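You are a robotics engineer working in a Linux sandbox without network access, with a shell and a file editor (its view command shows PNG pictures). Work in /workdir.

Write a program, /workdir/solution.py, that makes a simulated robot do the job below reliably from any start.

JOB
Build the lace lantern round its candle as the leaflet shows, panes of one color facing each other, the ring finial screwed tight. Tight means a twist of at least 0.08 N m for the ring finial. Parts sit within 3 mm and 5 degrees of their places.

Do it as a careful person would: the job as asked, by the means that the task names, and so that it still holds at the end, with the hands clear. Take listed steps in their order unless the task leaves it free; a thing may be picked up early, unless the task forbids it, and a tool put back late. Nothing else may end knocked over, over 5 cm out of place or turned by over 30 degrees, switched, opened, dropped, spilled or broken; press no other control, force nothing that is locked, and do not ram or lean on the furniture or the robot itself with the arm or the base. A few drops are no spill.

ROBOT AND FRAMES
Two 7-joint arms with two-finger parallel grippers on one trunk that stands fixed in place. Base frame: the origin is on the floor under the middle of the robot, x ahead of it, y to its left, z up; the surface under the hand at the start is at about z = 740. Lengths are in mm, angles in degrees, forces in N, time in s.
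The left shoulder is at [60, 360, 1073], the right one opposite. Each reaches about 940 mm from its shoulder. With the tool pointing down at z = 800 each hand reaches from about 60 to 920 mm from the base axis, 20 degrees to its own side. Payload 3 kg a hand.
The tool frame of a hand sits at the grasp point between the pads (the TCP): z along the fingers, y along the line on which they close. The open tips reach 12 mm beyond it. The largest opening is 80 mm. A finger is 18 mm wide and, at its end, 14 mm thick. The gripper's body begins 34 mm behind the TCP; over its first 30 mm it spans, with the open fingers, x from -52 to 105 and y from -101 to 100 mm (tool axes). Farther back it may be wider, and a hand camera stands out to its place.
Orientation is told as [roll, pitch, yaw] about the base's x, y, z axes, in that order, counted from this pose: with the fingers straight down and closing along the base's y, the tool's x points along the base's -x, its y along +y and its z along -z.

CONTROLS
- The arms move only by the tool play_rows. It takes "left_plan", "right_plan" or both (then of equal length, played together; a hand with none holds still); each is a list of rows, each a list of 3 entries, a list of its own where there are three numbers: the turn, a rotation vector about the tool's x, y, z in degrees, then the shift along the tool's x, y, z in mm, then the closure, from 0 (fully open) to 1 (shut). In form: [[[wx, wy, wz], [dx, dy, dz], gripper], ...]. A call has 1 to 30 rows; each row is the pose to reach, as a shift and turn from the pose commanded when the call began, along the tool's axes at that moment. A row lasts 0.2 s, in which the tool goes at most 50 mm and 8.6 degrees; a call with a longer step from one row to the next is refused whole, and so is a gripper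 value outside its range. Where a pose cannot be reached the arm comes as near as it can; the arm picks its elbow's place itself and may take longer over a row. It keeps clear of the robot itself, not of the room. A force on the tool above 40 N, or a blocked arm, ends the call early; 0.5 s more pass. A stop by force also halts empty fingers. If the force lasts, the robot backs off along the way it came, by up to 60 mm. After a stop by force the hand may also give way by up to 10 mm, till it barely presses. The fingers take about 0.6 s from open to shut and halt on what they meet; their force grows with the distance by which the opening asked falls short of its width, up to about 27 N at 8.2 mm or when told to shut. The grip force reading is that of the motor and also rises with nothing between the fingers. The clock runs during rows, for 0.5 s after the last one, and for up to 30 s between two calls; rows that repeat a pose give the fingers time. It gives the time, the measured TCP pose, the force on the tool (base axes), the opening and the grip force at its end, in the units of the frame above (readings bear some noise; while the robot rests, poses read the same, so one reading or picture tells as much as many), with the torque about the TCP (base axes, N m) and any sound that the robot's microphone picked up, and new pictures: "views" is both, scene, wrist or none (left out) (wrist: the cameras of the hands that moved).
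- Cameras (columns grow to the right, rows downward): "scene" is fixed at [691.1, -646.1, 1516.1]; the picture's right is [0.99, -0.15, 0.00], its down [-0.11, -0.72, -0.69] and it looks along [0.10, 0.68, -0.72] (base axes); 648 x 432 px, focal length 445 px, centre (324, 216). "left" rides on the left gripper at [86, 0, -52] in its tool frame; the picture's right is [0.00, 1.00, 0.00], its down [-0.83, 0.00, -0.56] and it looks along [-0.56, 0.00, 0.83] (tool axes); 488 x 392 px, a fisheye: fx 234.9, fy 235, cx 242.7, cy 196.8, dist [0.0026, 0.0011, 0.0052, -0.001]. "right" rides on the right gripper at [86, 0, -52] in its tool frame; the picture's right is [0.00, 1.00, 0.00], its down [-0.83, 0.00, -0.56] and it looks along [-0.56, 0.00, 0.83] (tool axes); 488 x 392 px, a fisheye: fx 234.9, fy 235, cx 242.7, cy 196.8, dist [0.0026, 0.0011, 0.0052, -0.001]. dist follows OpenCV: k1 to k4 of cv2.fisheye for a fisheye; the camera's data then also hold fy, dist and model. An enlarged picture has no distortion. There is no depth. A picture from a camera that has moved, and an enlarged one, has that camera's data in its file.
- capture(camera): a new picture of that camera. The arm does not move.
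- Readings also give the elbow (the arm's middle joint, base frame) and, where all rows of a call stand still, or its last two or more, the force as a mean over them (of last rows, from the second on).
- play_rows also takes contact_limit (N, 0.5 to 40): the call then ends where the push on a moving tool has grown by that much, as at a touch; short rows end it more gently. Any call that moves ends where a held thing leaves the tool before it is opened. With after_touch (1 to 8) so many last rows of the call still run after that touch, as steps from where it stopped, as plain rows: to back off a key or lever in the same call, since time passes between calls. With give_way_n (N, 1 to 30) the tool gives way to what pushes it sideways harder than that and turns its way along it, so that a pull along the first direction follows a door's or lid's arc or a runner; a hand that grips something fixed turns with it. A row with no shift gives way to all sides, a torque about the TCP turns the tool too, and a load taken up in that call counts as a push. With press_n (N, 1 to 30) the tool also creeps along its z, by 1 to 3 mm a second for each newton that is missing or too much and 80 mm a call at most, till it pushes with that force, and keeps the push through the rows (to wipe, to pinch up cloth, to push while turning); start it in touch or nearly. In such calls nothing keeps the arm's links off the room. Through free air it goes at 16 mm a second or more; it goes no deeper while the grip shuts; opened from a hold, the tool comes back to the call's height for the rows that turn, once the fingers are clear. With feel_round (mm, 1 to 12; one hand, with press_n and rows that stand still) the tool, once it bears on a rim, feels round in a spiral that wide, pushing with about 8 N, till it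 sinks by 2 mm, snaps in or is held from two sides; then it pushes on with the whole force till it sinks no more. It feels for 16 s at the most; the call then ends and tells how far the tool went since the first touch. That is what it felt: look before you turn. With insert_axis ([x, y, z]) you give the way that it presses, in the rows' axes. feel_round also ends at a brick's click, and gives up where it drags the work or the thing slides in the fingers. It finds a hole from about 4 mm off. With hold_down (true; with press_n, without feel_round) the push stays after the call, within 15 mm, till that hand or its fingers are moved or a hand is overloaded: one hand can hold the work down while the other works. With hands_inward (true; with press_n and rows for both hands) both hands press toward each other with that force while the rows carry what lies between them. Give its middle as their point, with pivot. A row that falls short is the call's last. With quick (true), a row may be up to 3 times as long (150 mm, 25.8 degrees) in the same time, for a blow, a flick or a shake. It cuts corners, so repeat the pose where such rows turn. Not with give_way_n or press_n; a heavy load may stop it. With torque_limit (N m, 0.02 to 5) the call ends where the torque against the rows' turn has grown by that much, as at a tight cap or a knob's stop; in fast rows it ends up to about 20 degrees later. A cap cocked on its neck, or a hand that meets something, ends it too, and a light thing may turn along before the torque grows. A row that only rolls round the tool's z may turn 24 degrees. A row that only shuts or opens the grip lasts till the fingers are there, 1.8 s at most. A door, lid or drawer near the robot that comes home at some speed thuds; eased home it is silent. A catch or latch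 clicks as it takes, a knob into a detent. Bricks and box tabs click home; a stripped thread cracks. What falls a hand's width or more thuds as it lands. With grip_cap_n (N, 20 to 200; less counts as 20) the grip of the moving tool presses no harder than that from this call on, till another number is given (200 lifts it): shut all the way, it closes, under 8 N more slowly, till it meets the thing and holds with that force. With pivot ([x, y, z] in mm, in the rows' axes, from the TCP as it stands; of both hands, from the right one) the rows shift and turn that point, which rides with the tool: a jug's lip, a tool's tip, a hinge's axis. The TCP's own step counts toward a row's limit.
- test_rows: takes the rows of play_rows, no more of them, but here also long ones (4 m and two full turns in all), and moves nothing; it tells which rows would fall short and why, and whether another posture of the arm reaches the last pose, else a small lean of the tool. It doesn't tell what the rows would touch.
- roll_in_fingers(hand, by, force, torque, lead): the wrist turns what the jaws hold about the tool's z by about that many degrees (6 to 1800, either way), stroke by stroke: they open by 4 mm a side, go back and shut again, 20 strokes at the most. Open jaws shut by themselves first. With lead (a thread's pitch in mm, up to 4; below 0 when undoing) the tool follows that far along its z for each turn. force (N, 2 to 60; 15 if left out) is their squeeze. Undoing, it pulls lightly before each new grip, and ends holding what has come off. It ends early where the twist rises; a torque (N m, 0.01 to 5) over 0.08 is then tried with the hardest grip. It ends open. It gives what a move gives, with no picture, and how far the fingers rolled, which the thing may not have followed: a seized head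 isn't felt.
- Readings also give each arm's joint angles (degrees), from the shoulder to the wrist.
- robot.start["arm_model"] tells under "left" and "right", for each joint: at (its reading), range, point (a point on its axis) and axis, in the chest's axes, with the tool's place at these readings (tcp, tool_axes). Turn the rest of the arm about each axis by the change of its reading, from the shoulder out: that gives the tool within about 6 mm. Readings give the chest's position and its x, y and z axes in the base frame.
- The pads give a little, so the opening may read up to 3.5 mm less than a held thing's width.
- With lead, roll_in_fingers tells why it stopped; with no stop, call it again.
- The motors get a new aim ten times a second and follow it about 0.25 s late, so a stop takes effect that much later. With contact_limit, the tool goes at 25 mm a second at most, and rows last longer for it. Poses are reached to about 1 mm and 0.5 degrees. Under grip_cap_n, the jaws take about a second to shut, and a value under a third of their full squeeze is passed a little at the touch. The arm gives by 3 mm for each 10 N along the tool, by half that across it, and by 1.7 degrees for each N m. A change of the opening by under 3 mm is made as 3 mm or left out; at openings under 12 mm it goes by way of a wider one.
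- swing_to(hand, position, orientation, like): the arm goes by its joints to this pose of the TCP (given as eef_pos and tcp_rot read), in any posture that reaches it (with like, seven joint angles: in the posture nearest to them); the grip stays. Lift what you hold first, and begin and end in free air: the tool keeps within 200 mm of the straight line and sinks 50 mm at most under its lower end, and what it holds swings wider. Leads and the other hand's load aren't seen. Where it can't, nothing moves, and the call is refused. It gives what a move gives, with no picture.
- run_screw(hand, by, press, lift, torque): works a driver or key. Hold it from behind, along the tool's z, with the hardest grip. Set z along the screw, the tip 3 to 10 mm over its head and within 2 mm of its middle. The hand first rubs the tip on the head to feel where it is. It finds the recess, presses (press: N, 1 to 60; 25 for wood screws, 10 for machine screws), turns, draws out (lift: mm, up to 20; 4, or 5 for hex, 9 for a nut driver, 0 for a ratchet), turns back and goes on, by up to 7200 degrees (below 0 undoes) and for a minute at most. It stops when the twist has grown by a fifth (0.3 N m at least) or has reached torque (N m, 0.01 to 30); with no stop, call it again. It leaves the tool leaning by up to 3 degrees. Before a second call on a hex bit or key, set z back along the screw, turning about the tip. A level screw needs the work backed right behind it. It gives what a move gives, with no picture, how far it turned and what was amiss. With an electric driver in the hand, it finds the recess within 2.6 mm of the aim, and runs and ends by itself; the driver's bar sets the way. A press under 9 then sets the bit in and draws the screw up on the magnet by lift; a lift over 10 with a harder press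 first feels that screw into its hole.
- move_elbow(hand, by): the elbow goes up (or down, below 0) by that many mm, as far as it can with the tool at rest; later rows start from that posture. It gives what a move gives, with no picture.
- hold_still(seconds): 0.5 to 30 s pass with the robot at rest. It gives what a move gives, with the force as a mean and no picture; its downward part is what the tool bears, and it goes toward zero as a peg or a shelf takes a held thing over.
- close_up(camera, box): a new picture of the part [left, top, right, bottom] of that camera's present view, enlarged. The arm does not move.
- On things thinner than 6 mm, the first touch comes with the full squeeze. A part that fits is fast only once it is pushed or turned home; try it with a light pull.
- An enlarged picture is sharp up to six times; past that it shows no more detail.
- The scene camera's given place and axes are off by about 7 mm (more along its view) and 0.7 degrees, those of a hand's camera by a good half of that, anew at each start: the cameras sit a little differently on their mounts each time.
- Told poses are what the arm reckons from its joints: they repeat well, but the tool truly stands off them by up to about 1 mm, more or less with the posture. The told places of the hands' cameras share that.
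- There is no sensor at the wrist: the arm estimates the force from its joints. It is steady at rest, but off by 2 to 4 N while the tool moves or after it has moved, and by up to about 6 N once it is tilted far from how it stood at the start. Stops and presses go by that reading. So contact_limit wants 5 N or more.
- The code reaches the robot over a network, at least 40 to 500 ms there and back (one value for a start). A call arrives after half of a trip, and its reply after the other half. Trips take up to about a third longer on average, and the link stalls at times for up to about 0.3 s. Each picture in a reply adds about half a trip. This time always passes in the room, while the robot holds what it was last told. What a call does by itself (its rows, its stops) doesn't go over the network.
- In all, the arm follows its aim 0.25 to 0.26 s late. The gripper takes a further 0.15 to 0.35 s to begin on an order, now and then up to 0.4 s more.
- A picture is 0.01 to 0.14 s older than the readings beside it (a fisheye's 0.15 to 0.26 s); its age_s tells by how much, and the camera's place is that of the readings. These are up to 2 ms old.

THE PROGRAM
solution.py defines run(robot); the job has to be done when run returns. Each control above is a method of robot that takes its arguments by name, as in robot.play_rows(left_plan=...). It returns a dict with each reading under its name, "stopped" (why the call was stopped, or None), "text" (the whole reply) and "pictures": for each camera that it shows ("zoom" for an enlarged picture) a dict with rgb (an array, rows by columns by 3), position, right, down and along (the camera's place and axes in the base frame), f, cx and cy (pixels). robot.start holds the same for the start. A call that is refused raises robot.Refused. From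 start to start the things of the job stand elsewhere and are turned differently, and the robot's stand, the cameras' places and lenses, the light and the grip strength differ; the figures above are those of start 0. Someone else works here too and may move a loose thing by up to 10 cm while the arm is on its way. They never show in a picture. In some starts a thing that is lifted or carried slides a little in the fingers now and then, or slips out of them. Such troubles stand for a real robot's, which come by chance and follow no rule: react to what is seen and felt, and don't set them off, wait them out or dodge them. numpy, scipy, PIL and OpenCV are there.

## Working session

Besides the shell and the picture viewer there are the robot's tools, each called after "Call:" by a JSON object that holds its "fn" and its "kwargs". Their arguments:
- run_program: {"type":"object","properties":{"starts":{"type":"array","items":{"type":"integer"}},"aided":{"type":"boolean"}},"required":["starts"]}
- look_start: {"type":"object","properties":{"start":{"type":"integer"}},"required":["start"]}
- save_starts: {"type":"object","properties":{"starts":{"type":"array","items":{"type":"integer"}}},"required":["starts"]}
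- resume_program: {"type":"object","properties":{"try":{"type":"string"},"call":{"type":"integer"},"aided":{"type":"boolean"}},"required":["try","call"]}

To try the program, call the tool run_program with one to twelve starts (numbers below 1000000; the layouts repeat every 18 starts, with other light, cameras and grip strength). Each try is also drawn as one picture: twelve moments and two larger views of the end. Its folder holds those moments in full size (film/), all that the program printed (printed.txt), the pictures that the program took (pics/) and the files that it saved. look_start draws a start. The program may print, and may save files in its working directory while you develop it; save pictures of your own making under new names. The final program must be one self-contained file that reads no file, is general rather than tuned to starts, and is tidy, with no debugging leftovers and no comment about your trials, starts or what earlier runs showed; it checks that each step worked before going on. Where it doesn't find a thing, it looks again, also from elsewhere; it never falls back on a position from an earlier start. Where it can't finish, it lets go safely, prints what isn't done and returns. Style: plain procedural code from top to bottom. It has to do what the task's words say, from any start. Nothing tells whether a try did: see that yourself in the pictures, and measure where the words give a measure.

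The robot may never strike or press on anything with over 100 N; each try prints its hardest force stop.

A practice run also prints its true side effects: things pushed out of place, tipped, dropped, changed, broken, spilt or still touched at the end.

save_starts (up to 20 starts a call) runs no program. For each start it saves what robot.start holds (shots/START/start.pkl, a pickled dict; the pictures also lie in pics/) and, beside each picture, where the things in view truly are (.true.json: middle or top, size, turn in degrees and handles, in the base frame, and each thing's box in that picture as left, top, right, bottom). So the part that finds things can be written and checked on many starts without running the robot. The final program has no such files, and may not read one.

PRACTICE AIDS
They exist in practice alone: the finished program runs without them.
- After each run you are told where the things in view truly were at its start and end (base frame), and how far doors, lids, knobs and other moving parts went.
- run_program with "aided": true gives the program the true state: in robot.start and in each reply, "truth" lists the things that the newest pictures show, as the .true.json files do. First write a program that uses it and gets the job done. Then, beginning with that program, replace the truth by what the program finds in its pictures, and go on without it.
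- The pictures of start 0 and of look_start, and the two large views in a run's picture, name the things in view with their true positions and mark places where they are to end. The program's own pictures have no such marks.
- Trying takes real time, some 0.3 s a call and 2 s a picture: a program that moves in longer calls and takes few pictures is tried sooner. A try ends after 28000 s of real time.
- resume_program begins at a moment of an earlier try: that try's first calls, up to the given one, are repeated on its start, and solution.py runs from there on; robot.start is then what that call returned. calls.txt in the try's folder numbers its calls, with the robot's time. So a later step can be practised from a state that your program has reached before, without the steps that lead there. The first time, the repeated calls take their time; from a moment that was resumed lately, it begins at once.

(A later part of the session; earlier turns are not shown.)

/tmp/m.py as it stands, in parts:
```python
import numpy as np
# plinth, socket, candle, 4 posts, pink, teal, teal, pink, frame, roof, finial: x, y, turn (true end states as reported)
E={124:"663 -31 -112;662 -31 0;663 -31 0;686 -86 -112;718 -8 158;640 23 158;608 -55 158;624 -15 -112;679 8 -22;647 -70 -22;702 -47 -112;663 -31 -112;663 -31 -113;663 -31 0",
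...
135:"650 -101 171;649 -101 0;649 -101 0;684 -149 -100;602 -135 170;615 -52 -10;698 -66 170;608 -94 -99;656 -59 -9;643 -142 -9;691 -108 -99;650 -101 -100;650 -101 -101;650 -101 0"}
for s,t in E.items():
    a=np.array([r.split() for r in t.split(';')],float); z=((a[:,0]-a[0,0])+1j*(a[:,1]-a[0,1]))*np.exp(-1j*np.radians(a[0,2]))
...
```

Call:
{"fn": "run_program", "kwargs": {"starts": [136,137,138,139,140,141], "aided": false}}

```text
start 136: the program ran to its end; ended at 690 s after 441 calls; force stops 0; side effects: none; picture: runs/050_start136/film.png
truly, at the start (base frame, mm): lantern plinth middle [789.0, -11.0, 750.0], turned -99.0 degrees; candle socket middle [863.0, -146.0, 755.0], turned 95.0 degrees; votive candle middle [828.0, 213.0, 764.0], turned -126.0 degrees; grooved post middle [722.0, 307.0, 814.0], turned -62.0 degrees; grooved post middle [676.0, 282.0, 814.0], turned -62.0 degrees; grooved post middle [630.0, 258.0, 814.0], turned -62.0 degrees; grooved post middle [584.0, 234.0, 814.0], turned -62.0 degrees; pink lace pane middle [787.0, -324.0, 799.0], turned -94.0 degrees; teal lace pane middle [735.0, -320.0, 799.0], turned -94.0 degrees; teal lace pane middle [839.0, -328.0, 799.0], turned -94.0 degrees; pink lace pane middle [890.0, -331.0, 799.0], turned -94.0 degrees; crown frame middle [672.0, 120.0, 749.0], turned -72.0 degrees; lantern roof middle [713.0, -175.0, 770.0], turned -96.0 degrees; ring finial middle [607.0, -68.0, 747.0], turned -96.0 degrees; post stand middle [653.0, 270.0, 751.0], turned 28.0 degrees; purple satin spool middle [535.0, 544.0, 774.0], turned 11.0 degrees
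truly, at the end (base frame, mm): lantern plinth middle [688.0, -19.0, 750.0], turned -121.0 degrees; candle socket middle [688.0, -19.0, 761.0], turned -48.0 degrees; votive candle middle [688.0, -19.0, 774.0], turned 111.0 degrees; grooved post middle [703.0, -76.0, 814.0], turned -122.0 degrees; grooved post middle [631.0, -33.0, 814.0], turned 148.0 degrees; grooved post middle [674.0, 39.0, 814.0], turned 148.0 degrees; grooved post middle [746.0, -4.0, 814.0], turned 148.0 degrees; pink lace pane middle [724.0, -41.0, 814.0], turned 59.0 degrees; teal lace pane middle [710.0, 18.0, 814.0], turned 149.0 degrees; teal lace pane middle [666.0, -54.0, 814.0], turned 149.0 degrees; pink lace pane middle [652.0, 4.0, 814.0], turned 59.0 degrees; crown frame middle [688.0, -18.0, 879.0], turned 148.0 degrees; lantern roof middle [689.0, -18.0, 909.0], turned -122.0 degrees; ring finial middle [689.0, -18.0, 953.0], turned 58.0 degrees; purple satin spool middle [535.0, 544.0, 774.0], turned 11.0 degrees; post stand middle [653.0, 270.0, 751.0], turned 28.0 degrees
The lantern is built and its finial is tight.

start 137: the program ran to its end; ended at 841 s after 465 calls; force stops 0; side effects: none; picture: runs/050_start137/film.png
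truly, at the start (base frame, mm): lantern plinth middle [781.0, -76.0, 750.0], turned -99.0 degrees; candle socket middle [877.0, -278.0, 755.0], turned -97.0 degrees; votive candle middle [931.0, 212.0, 764.0], turned -78.0 degrees; grooved post middle [768.0, 141.0, 814.0], turned -98.0 degrees; grooved post middle [716.0, 148.0, 814.0], turned -98.0 degrees; grooved post middle [665.0, 154.0, 814.0], turned -98.0 degrees; grooved post middle [613.0, 161.0, 814.0], turned -98.0 degrees; pink lace pane middle [761.0, -413.0, 799.0], turned -93.0 degrees; teal lace pane middle [709.0, -411.0, 799.0], turned -93.0 degrees; teal lace pane middle [813.0, -415.0, 799.0], turned -93.0 degrees; pink lace pane middle [865.0, -418.0, 799.0], turned -93.0 degrees; crown frame middle [639.0, 34.0, 749.0], turned -74.0 degrees; lantern roof middle [656.0, -276.0, 770.0], turned 179.0 degrees; ring finial middle [605.0, -138.0, 747.0], turned -5.0 degrees; post stand middle [690.0, 151.0, 751.0], turned -8.0 degrees; purple satin spool middle [535.0, 473.0, 774.0], turned 11.0 degrees
truly, at the end (base frame, mm): lantern plinth middle [651.0, -100.0, 750.0], turned -98.0 degrees; candle socket middle [651.0, -100.0, 761.0], turned 165.0 degrees; votive candle middle [651.0, -100.0, 774.0], turned -159.0 degrees; grooved post middle [698.0, -65.0, 814.0], turned -9.0 degrees; grooved post middle [615.0, -53.0, 814.0], turned -8.0 degrees; grooved post middle [604.0, -136.0, 814.0], turned -9.0 degrees; grooved post middle [687.0, -148.0, 814.0], turned 171.0 degrees; pink lace pane middle [693.0, -107.0, 814.0], turned 82.0 degrees; teal lace pane middle [657.0, -58.0, 814.0], turned 172.0 degrees; teal lace pane middle [645.0, -142.0, 814.0], turned 172.0 degrees; pink lace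 pane middle [609.0, -95.0, 814.0], turned 82.0 degrees; crown frame middle [651.0, -100.0, 879.0], turned -8.0 degrees; lantern roof middle [651.0, -100.0, 909.0], turned 171.0 degrees; ring finial middle [651.0, -100.0, 953.0], turned 81.0 degrees; purple satin spool middle [535.0, 473.0, 774.0], turned 11.0 degrees; red satin spool middle [525.0, 526.0, 774.0], turned -169.0 degrees
The lantern is built and its finial is tight.

start 138: the program ran to its end; ended at 716 s after 455 calls; force stops 0; side effects: none; picture: runs/050_start138/film.png
truly, at the start (base frame, mm): lantern plinth middle [737.0, 57.0, 750.0], turned 55.0 degrees; candle socket middle [847.0, -30.0, 755.0], turned 49.0 degrees; votive candle middle [762.0, 306.0, 764.0], turned 129.0 degrees; grooved post middle [744.0, 397.0, 814.0], turned -76.0 degrees; grooved post middle [693.0, 385.0, 814.0], turned -76.0 degrees; grooved post middle [643.0, 373.0, 814.0], turned -76.0 degrees; grooved post middle [592.0, 360.0, 814.0], turned -76.0 degrees; pink lace pane middle [759.0, -205.0, 799.0], turned -83.0 degrees; teal lace pane middle [707.0, -211.0, 799.0], turned -83.0 degrees; teal lace pane middle [810.0, -198.0, 799.0], turned -83.0 degrees; pink lace pane middle [862.0, -191.0, 799.0], turned -83.0 degrees; crown frame middle [640.0, 243.0, 749.0], turned -55.0 degrees; lantern roof middle [665.0, -81.0, 770.0], turned -42.0 degrees; ring finial middle [613.0, 32.0, 747.0], turned 127.0 degrees; post stand middle [668.0, 379.0, 751.0], turned 14.0 degrees; purple satin spool middle [535.0, 685.0, 774.0], turned 11.0 degrees
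truly, at the end (base frame, mm): lantern plinth middle [656.0, 78.0, 750.0], turned 67.0 degrees; candle socket middle [657.0, 78.0, 761.0], turned -44.0 degrees; votive candle middle [657.0, 78.0, 774.0], turned -45.0 degrees; grooved post middle [711.0, 100.0, 814.0], turned 157.0 degrees; grooved post middle [634.0, 133.0, 814.0], turned 157.0 degrees; grooved post middle [678.0, 23.0, 814.0], turned 157.0 degrees; grooved post middle [601.0, 56.0, 814.0], turned 156.0 degrees; pink lace pane middle [694.0, 61.0, 814.0], turned 67.0 degrees; teal lace pane middle [640.0, 39.0, 814.0], turned -23.0 degrees; teal lace pane middle [673.0, 117.0, 814.0], turned -23.0 degrees; pink lace pane middle [617.0, 95.0, 814.0], turned -113.0 degrees; crown frame middle [656.0, 78.0, 879.0], turned -23.0 degrees; lantern roof middle [656.0, 78.0, 909.0], turned -114.0 degrees; ring finial middle [656.0, 78.0, 953.0], turned 47.0 degrees; post stand middle [668.0, 379.0, 751.0], turned 14.0 degrees; leaf pair middle [737.0, -514.0, 745.0], turned -84.0 degrees
The lantern is built and its finial is tight.

start 139: the program ran to its end; ended at 875 s after 467 calls; force stops 0; side effects: none; picture: runs/050_start139/film.png
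truly, at the start (base frame, mm): lantern plinth middle [742.0, 91.0, 750.0], turned -103.0 degrees; candle socket middle [886.0, -106.0, 755.0], turned 14.0 degrees; votive candle middle [568.0, 38.0, 764.0], turned -126.0 degrees; grooved post middle [722.0, 376.0, 814.0], turned -77.0 degrees; grooved post middle [672.0, 364.0, 814.0], turned -77.0 degrees; grooved post middle [621.0, 352.0, 814.0], turned -77.0 degrees; grooved post middle [571.0, 339.0, 814.0], turned -77.0 degrees; pink lace pane middle [751.0, -220.0, 799.0], turned -92.0 degrees; teal lace pane middle [699.0, -219.0, 799.0], turned -92.0 degrees; teal lace pane middle [803.0, -222.0, 799.0], turned -92.0 degrees; pink lace pane middle [855.0, -223.0, 799.0], turned -92.0 degrees; crown frame middle [603.0, 210.0, 749.0], turned -74.0 degrees; lantern roof middle [654.0, -88.0, 770.0], turned -88.0 degrees; ring finial middle [831.0, -34.0, 747.0], turned 100.0 degrees; post stand middle [647.0, 358.0, 751.0], turned 13.0 degrees; leaf pair middle [702.0, -550.0, 745.0], turned -84.0 degrees
truly, at the end (base frame, mm): lantern plinth middle [672.0, 43.0, 750.0], turned -29.0 degrees; candle socket middle [672.0, 43.0, 761.0], turned 152.0 degrees; votive candle middle [672.0, 43.0, 774.0], turned 122.0 degrees; grooved post middle [730.0, 59.0, 814.0], turned 151.0 degrees; grooved post middle [656.0, 100.0, 814.0], turned 151.0 degrees; grooved post middle [689.0, -14.0, 814.0], turned 151.0 degrees; grooved post middle [615.0, 27.0, 814.0], turned 150.0 degrees; pink lace pane middle [709.0, 23.0, 814.0], turned 61.0 degrees; teal lace pane middle [652.0, 7.0, 814.0], turned 151.0 degrees; teal lace pane middle [693.0, 80.0, 814.0], turned 151.0 degrees; pink lace pane middle [636.0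, 64.0, 814.0], turned 61.0 degrees; crown frame middle [672.0, 43.0, 879.0], turned -29.0 degrees; lantern roof middle [673.0, 43.0, 909.0], turned -120.0 degrees; ring finial middle [673.0, 43.0, 953.0], turned 70.0 degrees; post stand middle [647.0, 358.0, 751.0], turned 13.0 degrees; leaf pair middle [702.0, -550.0, 745.0], turned -84.0 degrees
The lantern is built and its finial is tight.

start 140: the program ran to its end; ended at 945 s after 582 calls; force stops 0; side effects: none; picture: runs/050_start140/film.png
truly, at the start (base frame, mm): lantern plinth middle [749.0, -198.0, 750.0], turned -51.0 degrees; candle socket middle [937.0, -360.0, 755.0], turned -4.0 degrees; votive candle middle [730.0, 214.0, 764.0], turned 135.0 degrees; grooved post middle [742.0, 93.0, 814.0], turned -83.0 degrees; grooved post middle [690.0, 87.0, 814.0], turned -83.0 degrees; grooved post middle [639.0, 81.0, 814.0], turned -83.0 degrees; grooved post middle [587.0, 74.0, 814.0], turned -83.0 degrees; pink lace pane middle [741.0, -491.0, 799.0], turned -79.0 degrees; teal lace pane middle [690.0, -501.0, 799.0], turned -79.0 degrees; teal lace pane middle [792.0, -481.0, 799.0], turned -79.0 degrees; pink lace pane middle [843.0, -471.0, 799.0], turned -79.0 degrees; crown frame middle [640.0, -44.0, 749.0], turned -74.0 degrees; lantern roof middle [692.0, -353.0, 770.0], turned -83.0 degrees; ring finial middle [881.0, -265.0, 747.0], turned 97.0 degrees; post stand middle [665.0, 84.0, 751.0], turned 7.0 degrees; pane stand middle [769.0, -486.0, 750.0], turned 11.0 degrees
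truly, at the end (base frame, mm): lantern plinth middle [633.0, -60.0, 750.0], turned -135.0 degrees; candle socket middle [632.0, -60.0, 761.0], turned 32.0 degrees; votive candle middle [633.0, -60.0, 774.0], turned -34.0 degrees; grooved post middle [632.0, -119.0, 814.0], turned 134.0 degrees; grooved post middle [692.0, -60.0, 814.0], turned -46.0 degrees; grooved post middle [633.0, 0.0, 814.0], turned 134.0 degrees; grooved post middle [573.0, -59.0, 814.0], turned 134.0 degrees; pink lace pane middle [603.0, -29.0, 814.0], turned -135.0 degrees; teal lace pane middle [663.0, -30.0, 814.0], turned -45.0 degrees; teal lace pane middle [603.0, -89.0, 814.0], turned -45.0 degrees; pink lace pane middle [662.0, -90.0, 814.0], turned -135.0 degrees; crown frame middle [633.0, -60.0, 879.0], turned -136.0 degrees; lantern roof middle [633.0, -60.0, 909.0], turned -46.0 degrees; ring finial middle [633.0, -60.0, 953.0], turned 54.0 degrees; spool dowel middle [723.0, 507.0, 759.0], turned -52.0 degrees; purple satin spool middle [535.0, 402.0, 774.0], turned 11.0 degrees
Setback with the plinth: the plinth is not where it should be.
Setback with the post 2: the left hand was stopped on its way: stopped in row 5 (left hand): the held thing left the tool; the commanded pose is now the measured one.
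Setback with the frame: the left hand was stopped on its way: stopped in row 6 (left hand): the held thing left the tool; the commanded pose is now the measured one.
Setback with the frame: the left hand was stopped on its way: stopped in row 5 (left hand): the held thing left the tool; the commanded pose is now the measured one.
The lantern is built and its finial is tight.

start 141: the program ran to its end; ended at 729 s after 441 calls; force stops 0; side effects: none; picture: runs/050_start141/film.png
truly, at the start (base frame, mm): lantern plinth middle [746.0, 39.0, 750.0], turned -72.0 degrees; candle socket middle [781.0, -114.0, 755.0], turned 132.0 degrees; votive candle middle [831.0, 189.0, 764.0], turned -88.0 degrees; grooved post middle [693.0, 308.0, 814.0], turned -107.0 degrees; grooved post middle [644.0, 324.0, 814.0], turned -107.0 degrees; grooved post middle [594.0, 339.0, 814.0], turned -107.0 degrees; grooved post middle [544.0, 355.0, 814.0], turned -107.0 degrees; pink lace pane middle [777.0, -311.0, 799.0], turned -43.0 degrees; teal lace pane middle [741.0, -349.0, 799.0], turned -43.0 degrees; teal lace pane middle [812.0, -273.0, 799.0], turned -43.0 degrees; pink lace pane middle [848.0, -235.0, 799.0], turned -43.0 degrees; crown frame middle [603.0, 140.0, 749.0], turned -74.0 degrees; lantern roof middle [656.0, -176.0, 770.0], turned -38.0 degrees; ring finial middle [585.0, -67.0, 747.0], turned -6.0 degrees; post stand middle [619.0, 332.0, 751.0], turned -17.0 degrees; pane stand middle [796.0, -290.0, 750.0], turned 47.0 degrees
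truly, at the end (base frame, mm): lantern plinth middle [670.0, -18.0, 750.0], turned -28.0 degrees; candle socket middle [670.0, -18.0, 761.0], turned -166.0 degrees; votive candle middle [670.0, -18.0, 774.0], turned -125.0 degrees; grooved post middle [613.0, -35.0, 814.0], turned 152.0 degrees; grooved post middle [653.0, 39.0, 814.0], turned 151.0 degrees; grooved post middle [727.0, 0.0, 814.0], turned 152.0 degrees; grooved post middle [688.0, -75.0, 814.0], turned 152.0 degrees; pink lace pane middle [633.0, 2.0, 814.0], turned -118.0 degrees; teal lace pane middle [690.0, 20.0, 814.0], turned -28.0 degrees; teal lace pane middle [650.0, -55.0, 814.0], turned -28.0 degrees; pink lace pane middle [707.0, -38.0, 814.0], turned -118.0 degrees; crown frame middle [670.0, -18.0, 879.0], turned -28.0 degrees; lantern roof middle [670.0, -18.0, 909.0], turned -29.0 degrees; ring finial middle [670.0, -18.0, 953.0], turned 42.0 degrees; post stand middle [619.0, 332.0, 751.0], turned -17.0 degrees; lace frill middle [778.0, -553.0, 745.0], turned -79.0 degrees
The lantern is built and its finial is tight.
```

```bash
cd /workdir; python3 - <<'EOF'
src=open('/tmp/m.py').read()
new='''E={136:"688 -19 -121;688 -19 0;688 -19 0;703 -76 -122;631 -33 148;674 39 148;746 -4 148;724 -41 59;710 18 149;666 -54 149;652 4 59;688 -18 148;689 -18 -122;689 -18 0",
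137:"651 -100 -98;651 -100 0;651 -100 0;698 -65 -9;615 -53 -8;604 -136 -9;687 -148 171;693 -107 82;657 -58 172;645 -142 172;609 -95 82;651 -100 -8;651 -100 171;651 -100 0",
138:"656 78 67;657 78 0;657 78 0;711 100 157;634 133 157;678 23 157;601 56 156;694 61 67;640 39 -23;673 117 -23;617 95 -113;656 78 -23;656 78 -114;656 78 0",
139:"672 43 -29;672 43 0;672 43 0;730 59 151;656 100 151;689 -14 151;615 27 150;709 23 61;652 7 151;693 80 151;636 64 61;672 43 -29;673 43 -120;673 43 0",
140:"633 -60 -135;632 -60 0;633 -60 0;632 -119 134;692 -60 -46;633 0 134;573 -59 134;603 -29 -135;663 -30 -45;603 -89 -45;662 -90 -135;633 -60 -136;633 -60 -46;633 -60 0",
141:"670 -18 -28;670 -18 0;670 -18 0;613 -35 152;653 39 151;727 0 152;688 -75 152;633 2 -118;690 20 -28;650 -55 -28;707 -38 -118;670 -18 -28;670 -18 -29;670 -18 0"}
'''
exec('import numpy as np\n'+new+src[src.index('for s,t in E'):])
EOF
cmp solution.py runs/050_start141/solution.py && cmp solution.py runs/048_start124/solution.py && echo "solution.py is the tested file"; grep -c "left the tool" runs/048*/printed.txt runs/050*/printed.txt | grep -v ":0"; ls -d runs/04[4-7]*
```

```text
136 worst mm 1.4 deg 1 colours opposite True
137 worst mm 1.2 deg 1 colours opposite True
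138 worst mm 1.0 deg 1 colours opposite True
139 worst mm 1.0 deg 1 colours opposite True
140 worst mm 1.3 deg 1 colours opposite True
141 worst mm 1.0 deg 1 colours opposite True
solution.py is the tested file
runs/048_start127/printed.txt:1
runs/048_start132/printed.txt:1
runs/048_start133/printed.txt:1
runs/050_start140/printed.txt:3
runs/044_start100
runs/044_start101
runs/044_start102
runs/044_start103
runs/044_start104
runs/044_start105
runs/044_start106
runs/044_start107
runs/044_start108
runs/044_start109
runs/044_start110
runs/044_start111
runs/045_start101
runs/046_start110
runs/047_start112
runs/047_start113
runs/047_start114
runs/047_start115
runs/047_start116
runs/047_start117
runs/047_start118
runs/047_start119
runs/047_start120
runs/047_start121
runs/047_start122
runs/047_start123
```

View /workdir/runs/050_start140/film.png

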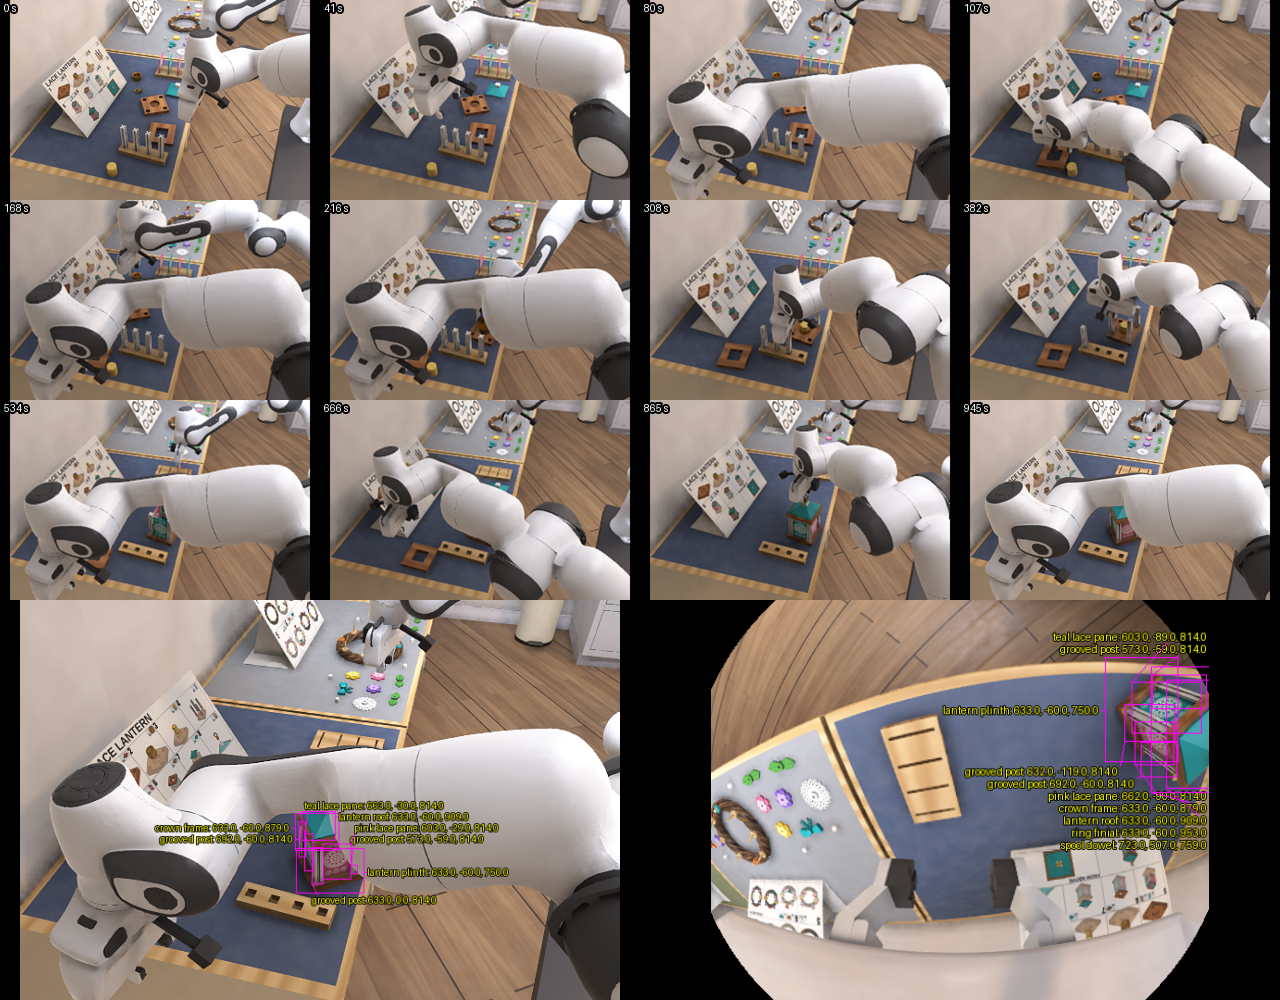

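```bash
cd /workdir; for d in runs/0*; do if [ -f $d/solution.py ] && ! grep -q "development hooks" $d/solution.py && grep -q "The lantern is built" $d/solution.py; then echo "$d: $(tail -1 $d/printed.txt | cut -c1-90)"; fi; done | grep -v "^runs/04[8-9]\|^runs/050"
```

```text
runs/044_start100: The lantern is built and its finial is tight.
runs/044_start101: Stopped: no way on with the candle. Not fitted: candle, post 0, post 1, post 2, post 3, te
runs/044_start102: The lantern is built and its finial is tight.
runs/044_start103: The lantern is built and its finial is tight.
runs/044_start104: The lantern is built and its finial is tight.
runs/044_start105: The lantern is built and its finial is tight.
runs/044_start106: The lantern is built and its finial is tight.
runs/044_start107: The lantern is built and its finial is tight.
runs/044_start108: The lantern is built and its finial is tight.
runs/044_start109: The lantern is built and its finial is tight.
runs/044_start110: The lantern is built and its finial is tight.
runs/044_start111: The lantern is built and its finial is tight.
runs/047_start112: The lantern is built and its finial is tight.
runs/047_start113: The lantern is built and its finial is tight.
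runs/047_start114: The lantern is built and its finial is tight.
runs/047_start115: The lantern is built and its finial is tight.
runs/047_start116: Stopped: no way on with the teal 0. Not fitted: teal 0, frame, roof, finial.
runs/047_start117: The lantern is built and its finial is tight.
runs/047_start118: The lantern is built and its finial is tight.
runs/047_start119: The lantern is built and its finial is tight.
runs/047_start120: Stopped: no way on with the post 0. Not fitted: post 0, post 1, post 2, post 3, teal 0, pi
runs/047_start121: The lantern is built and its finial is tight.
runs/047_start122: The lantern is built and its finial is tight.
runs/047_start123: The lantern is built and its finial is tight.
```

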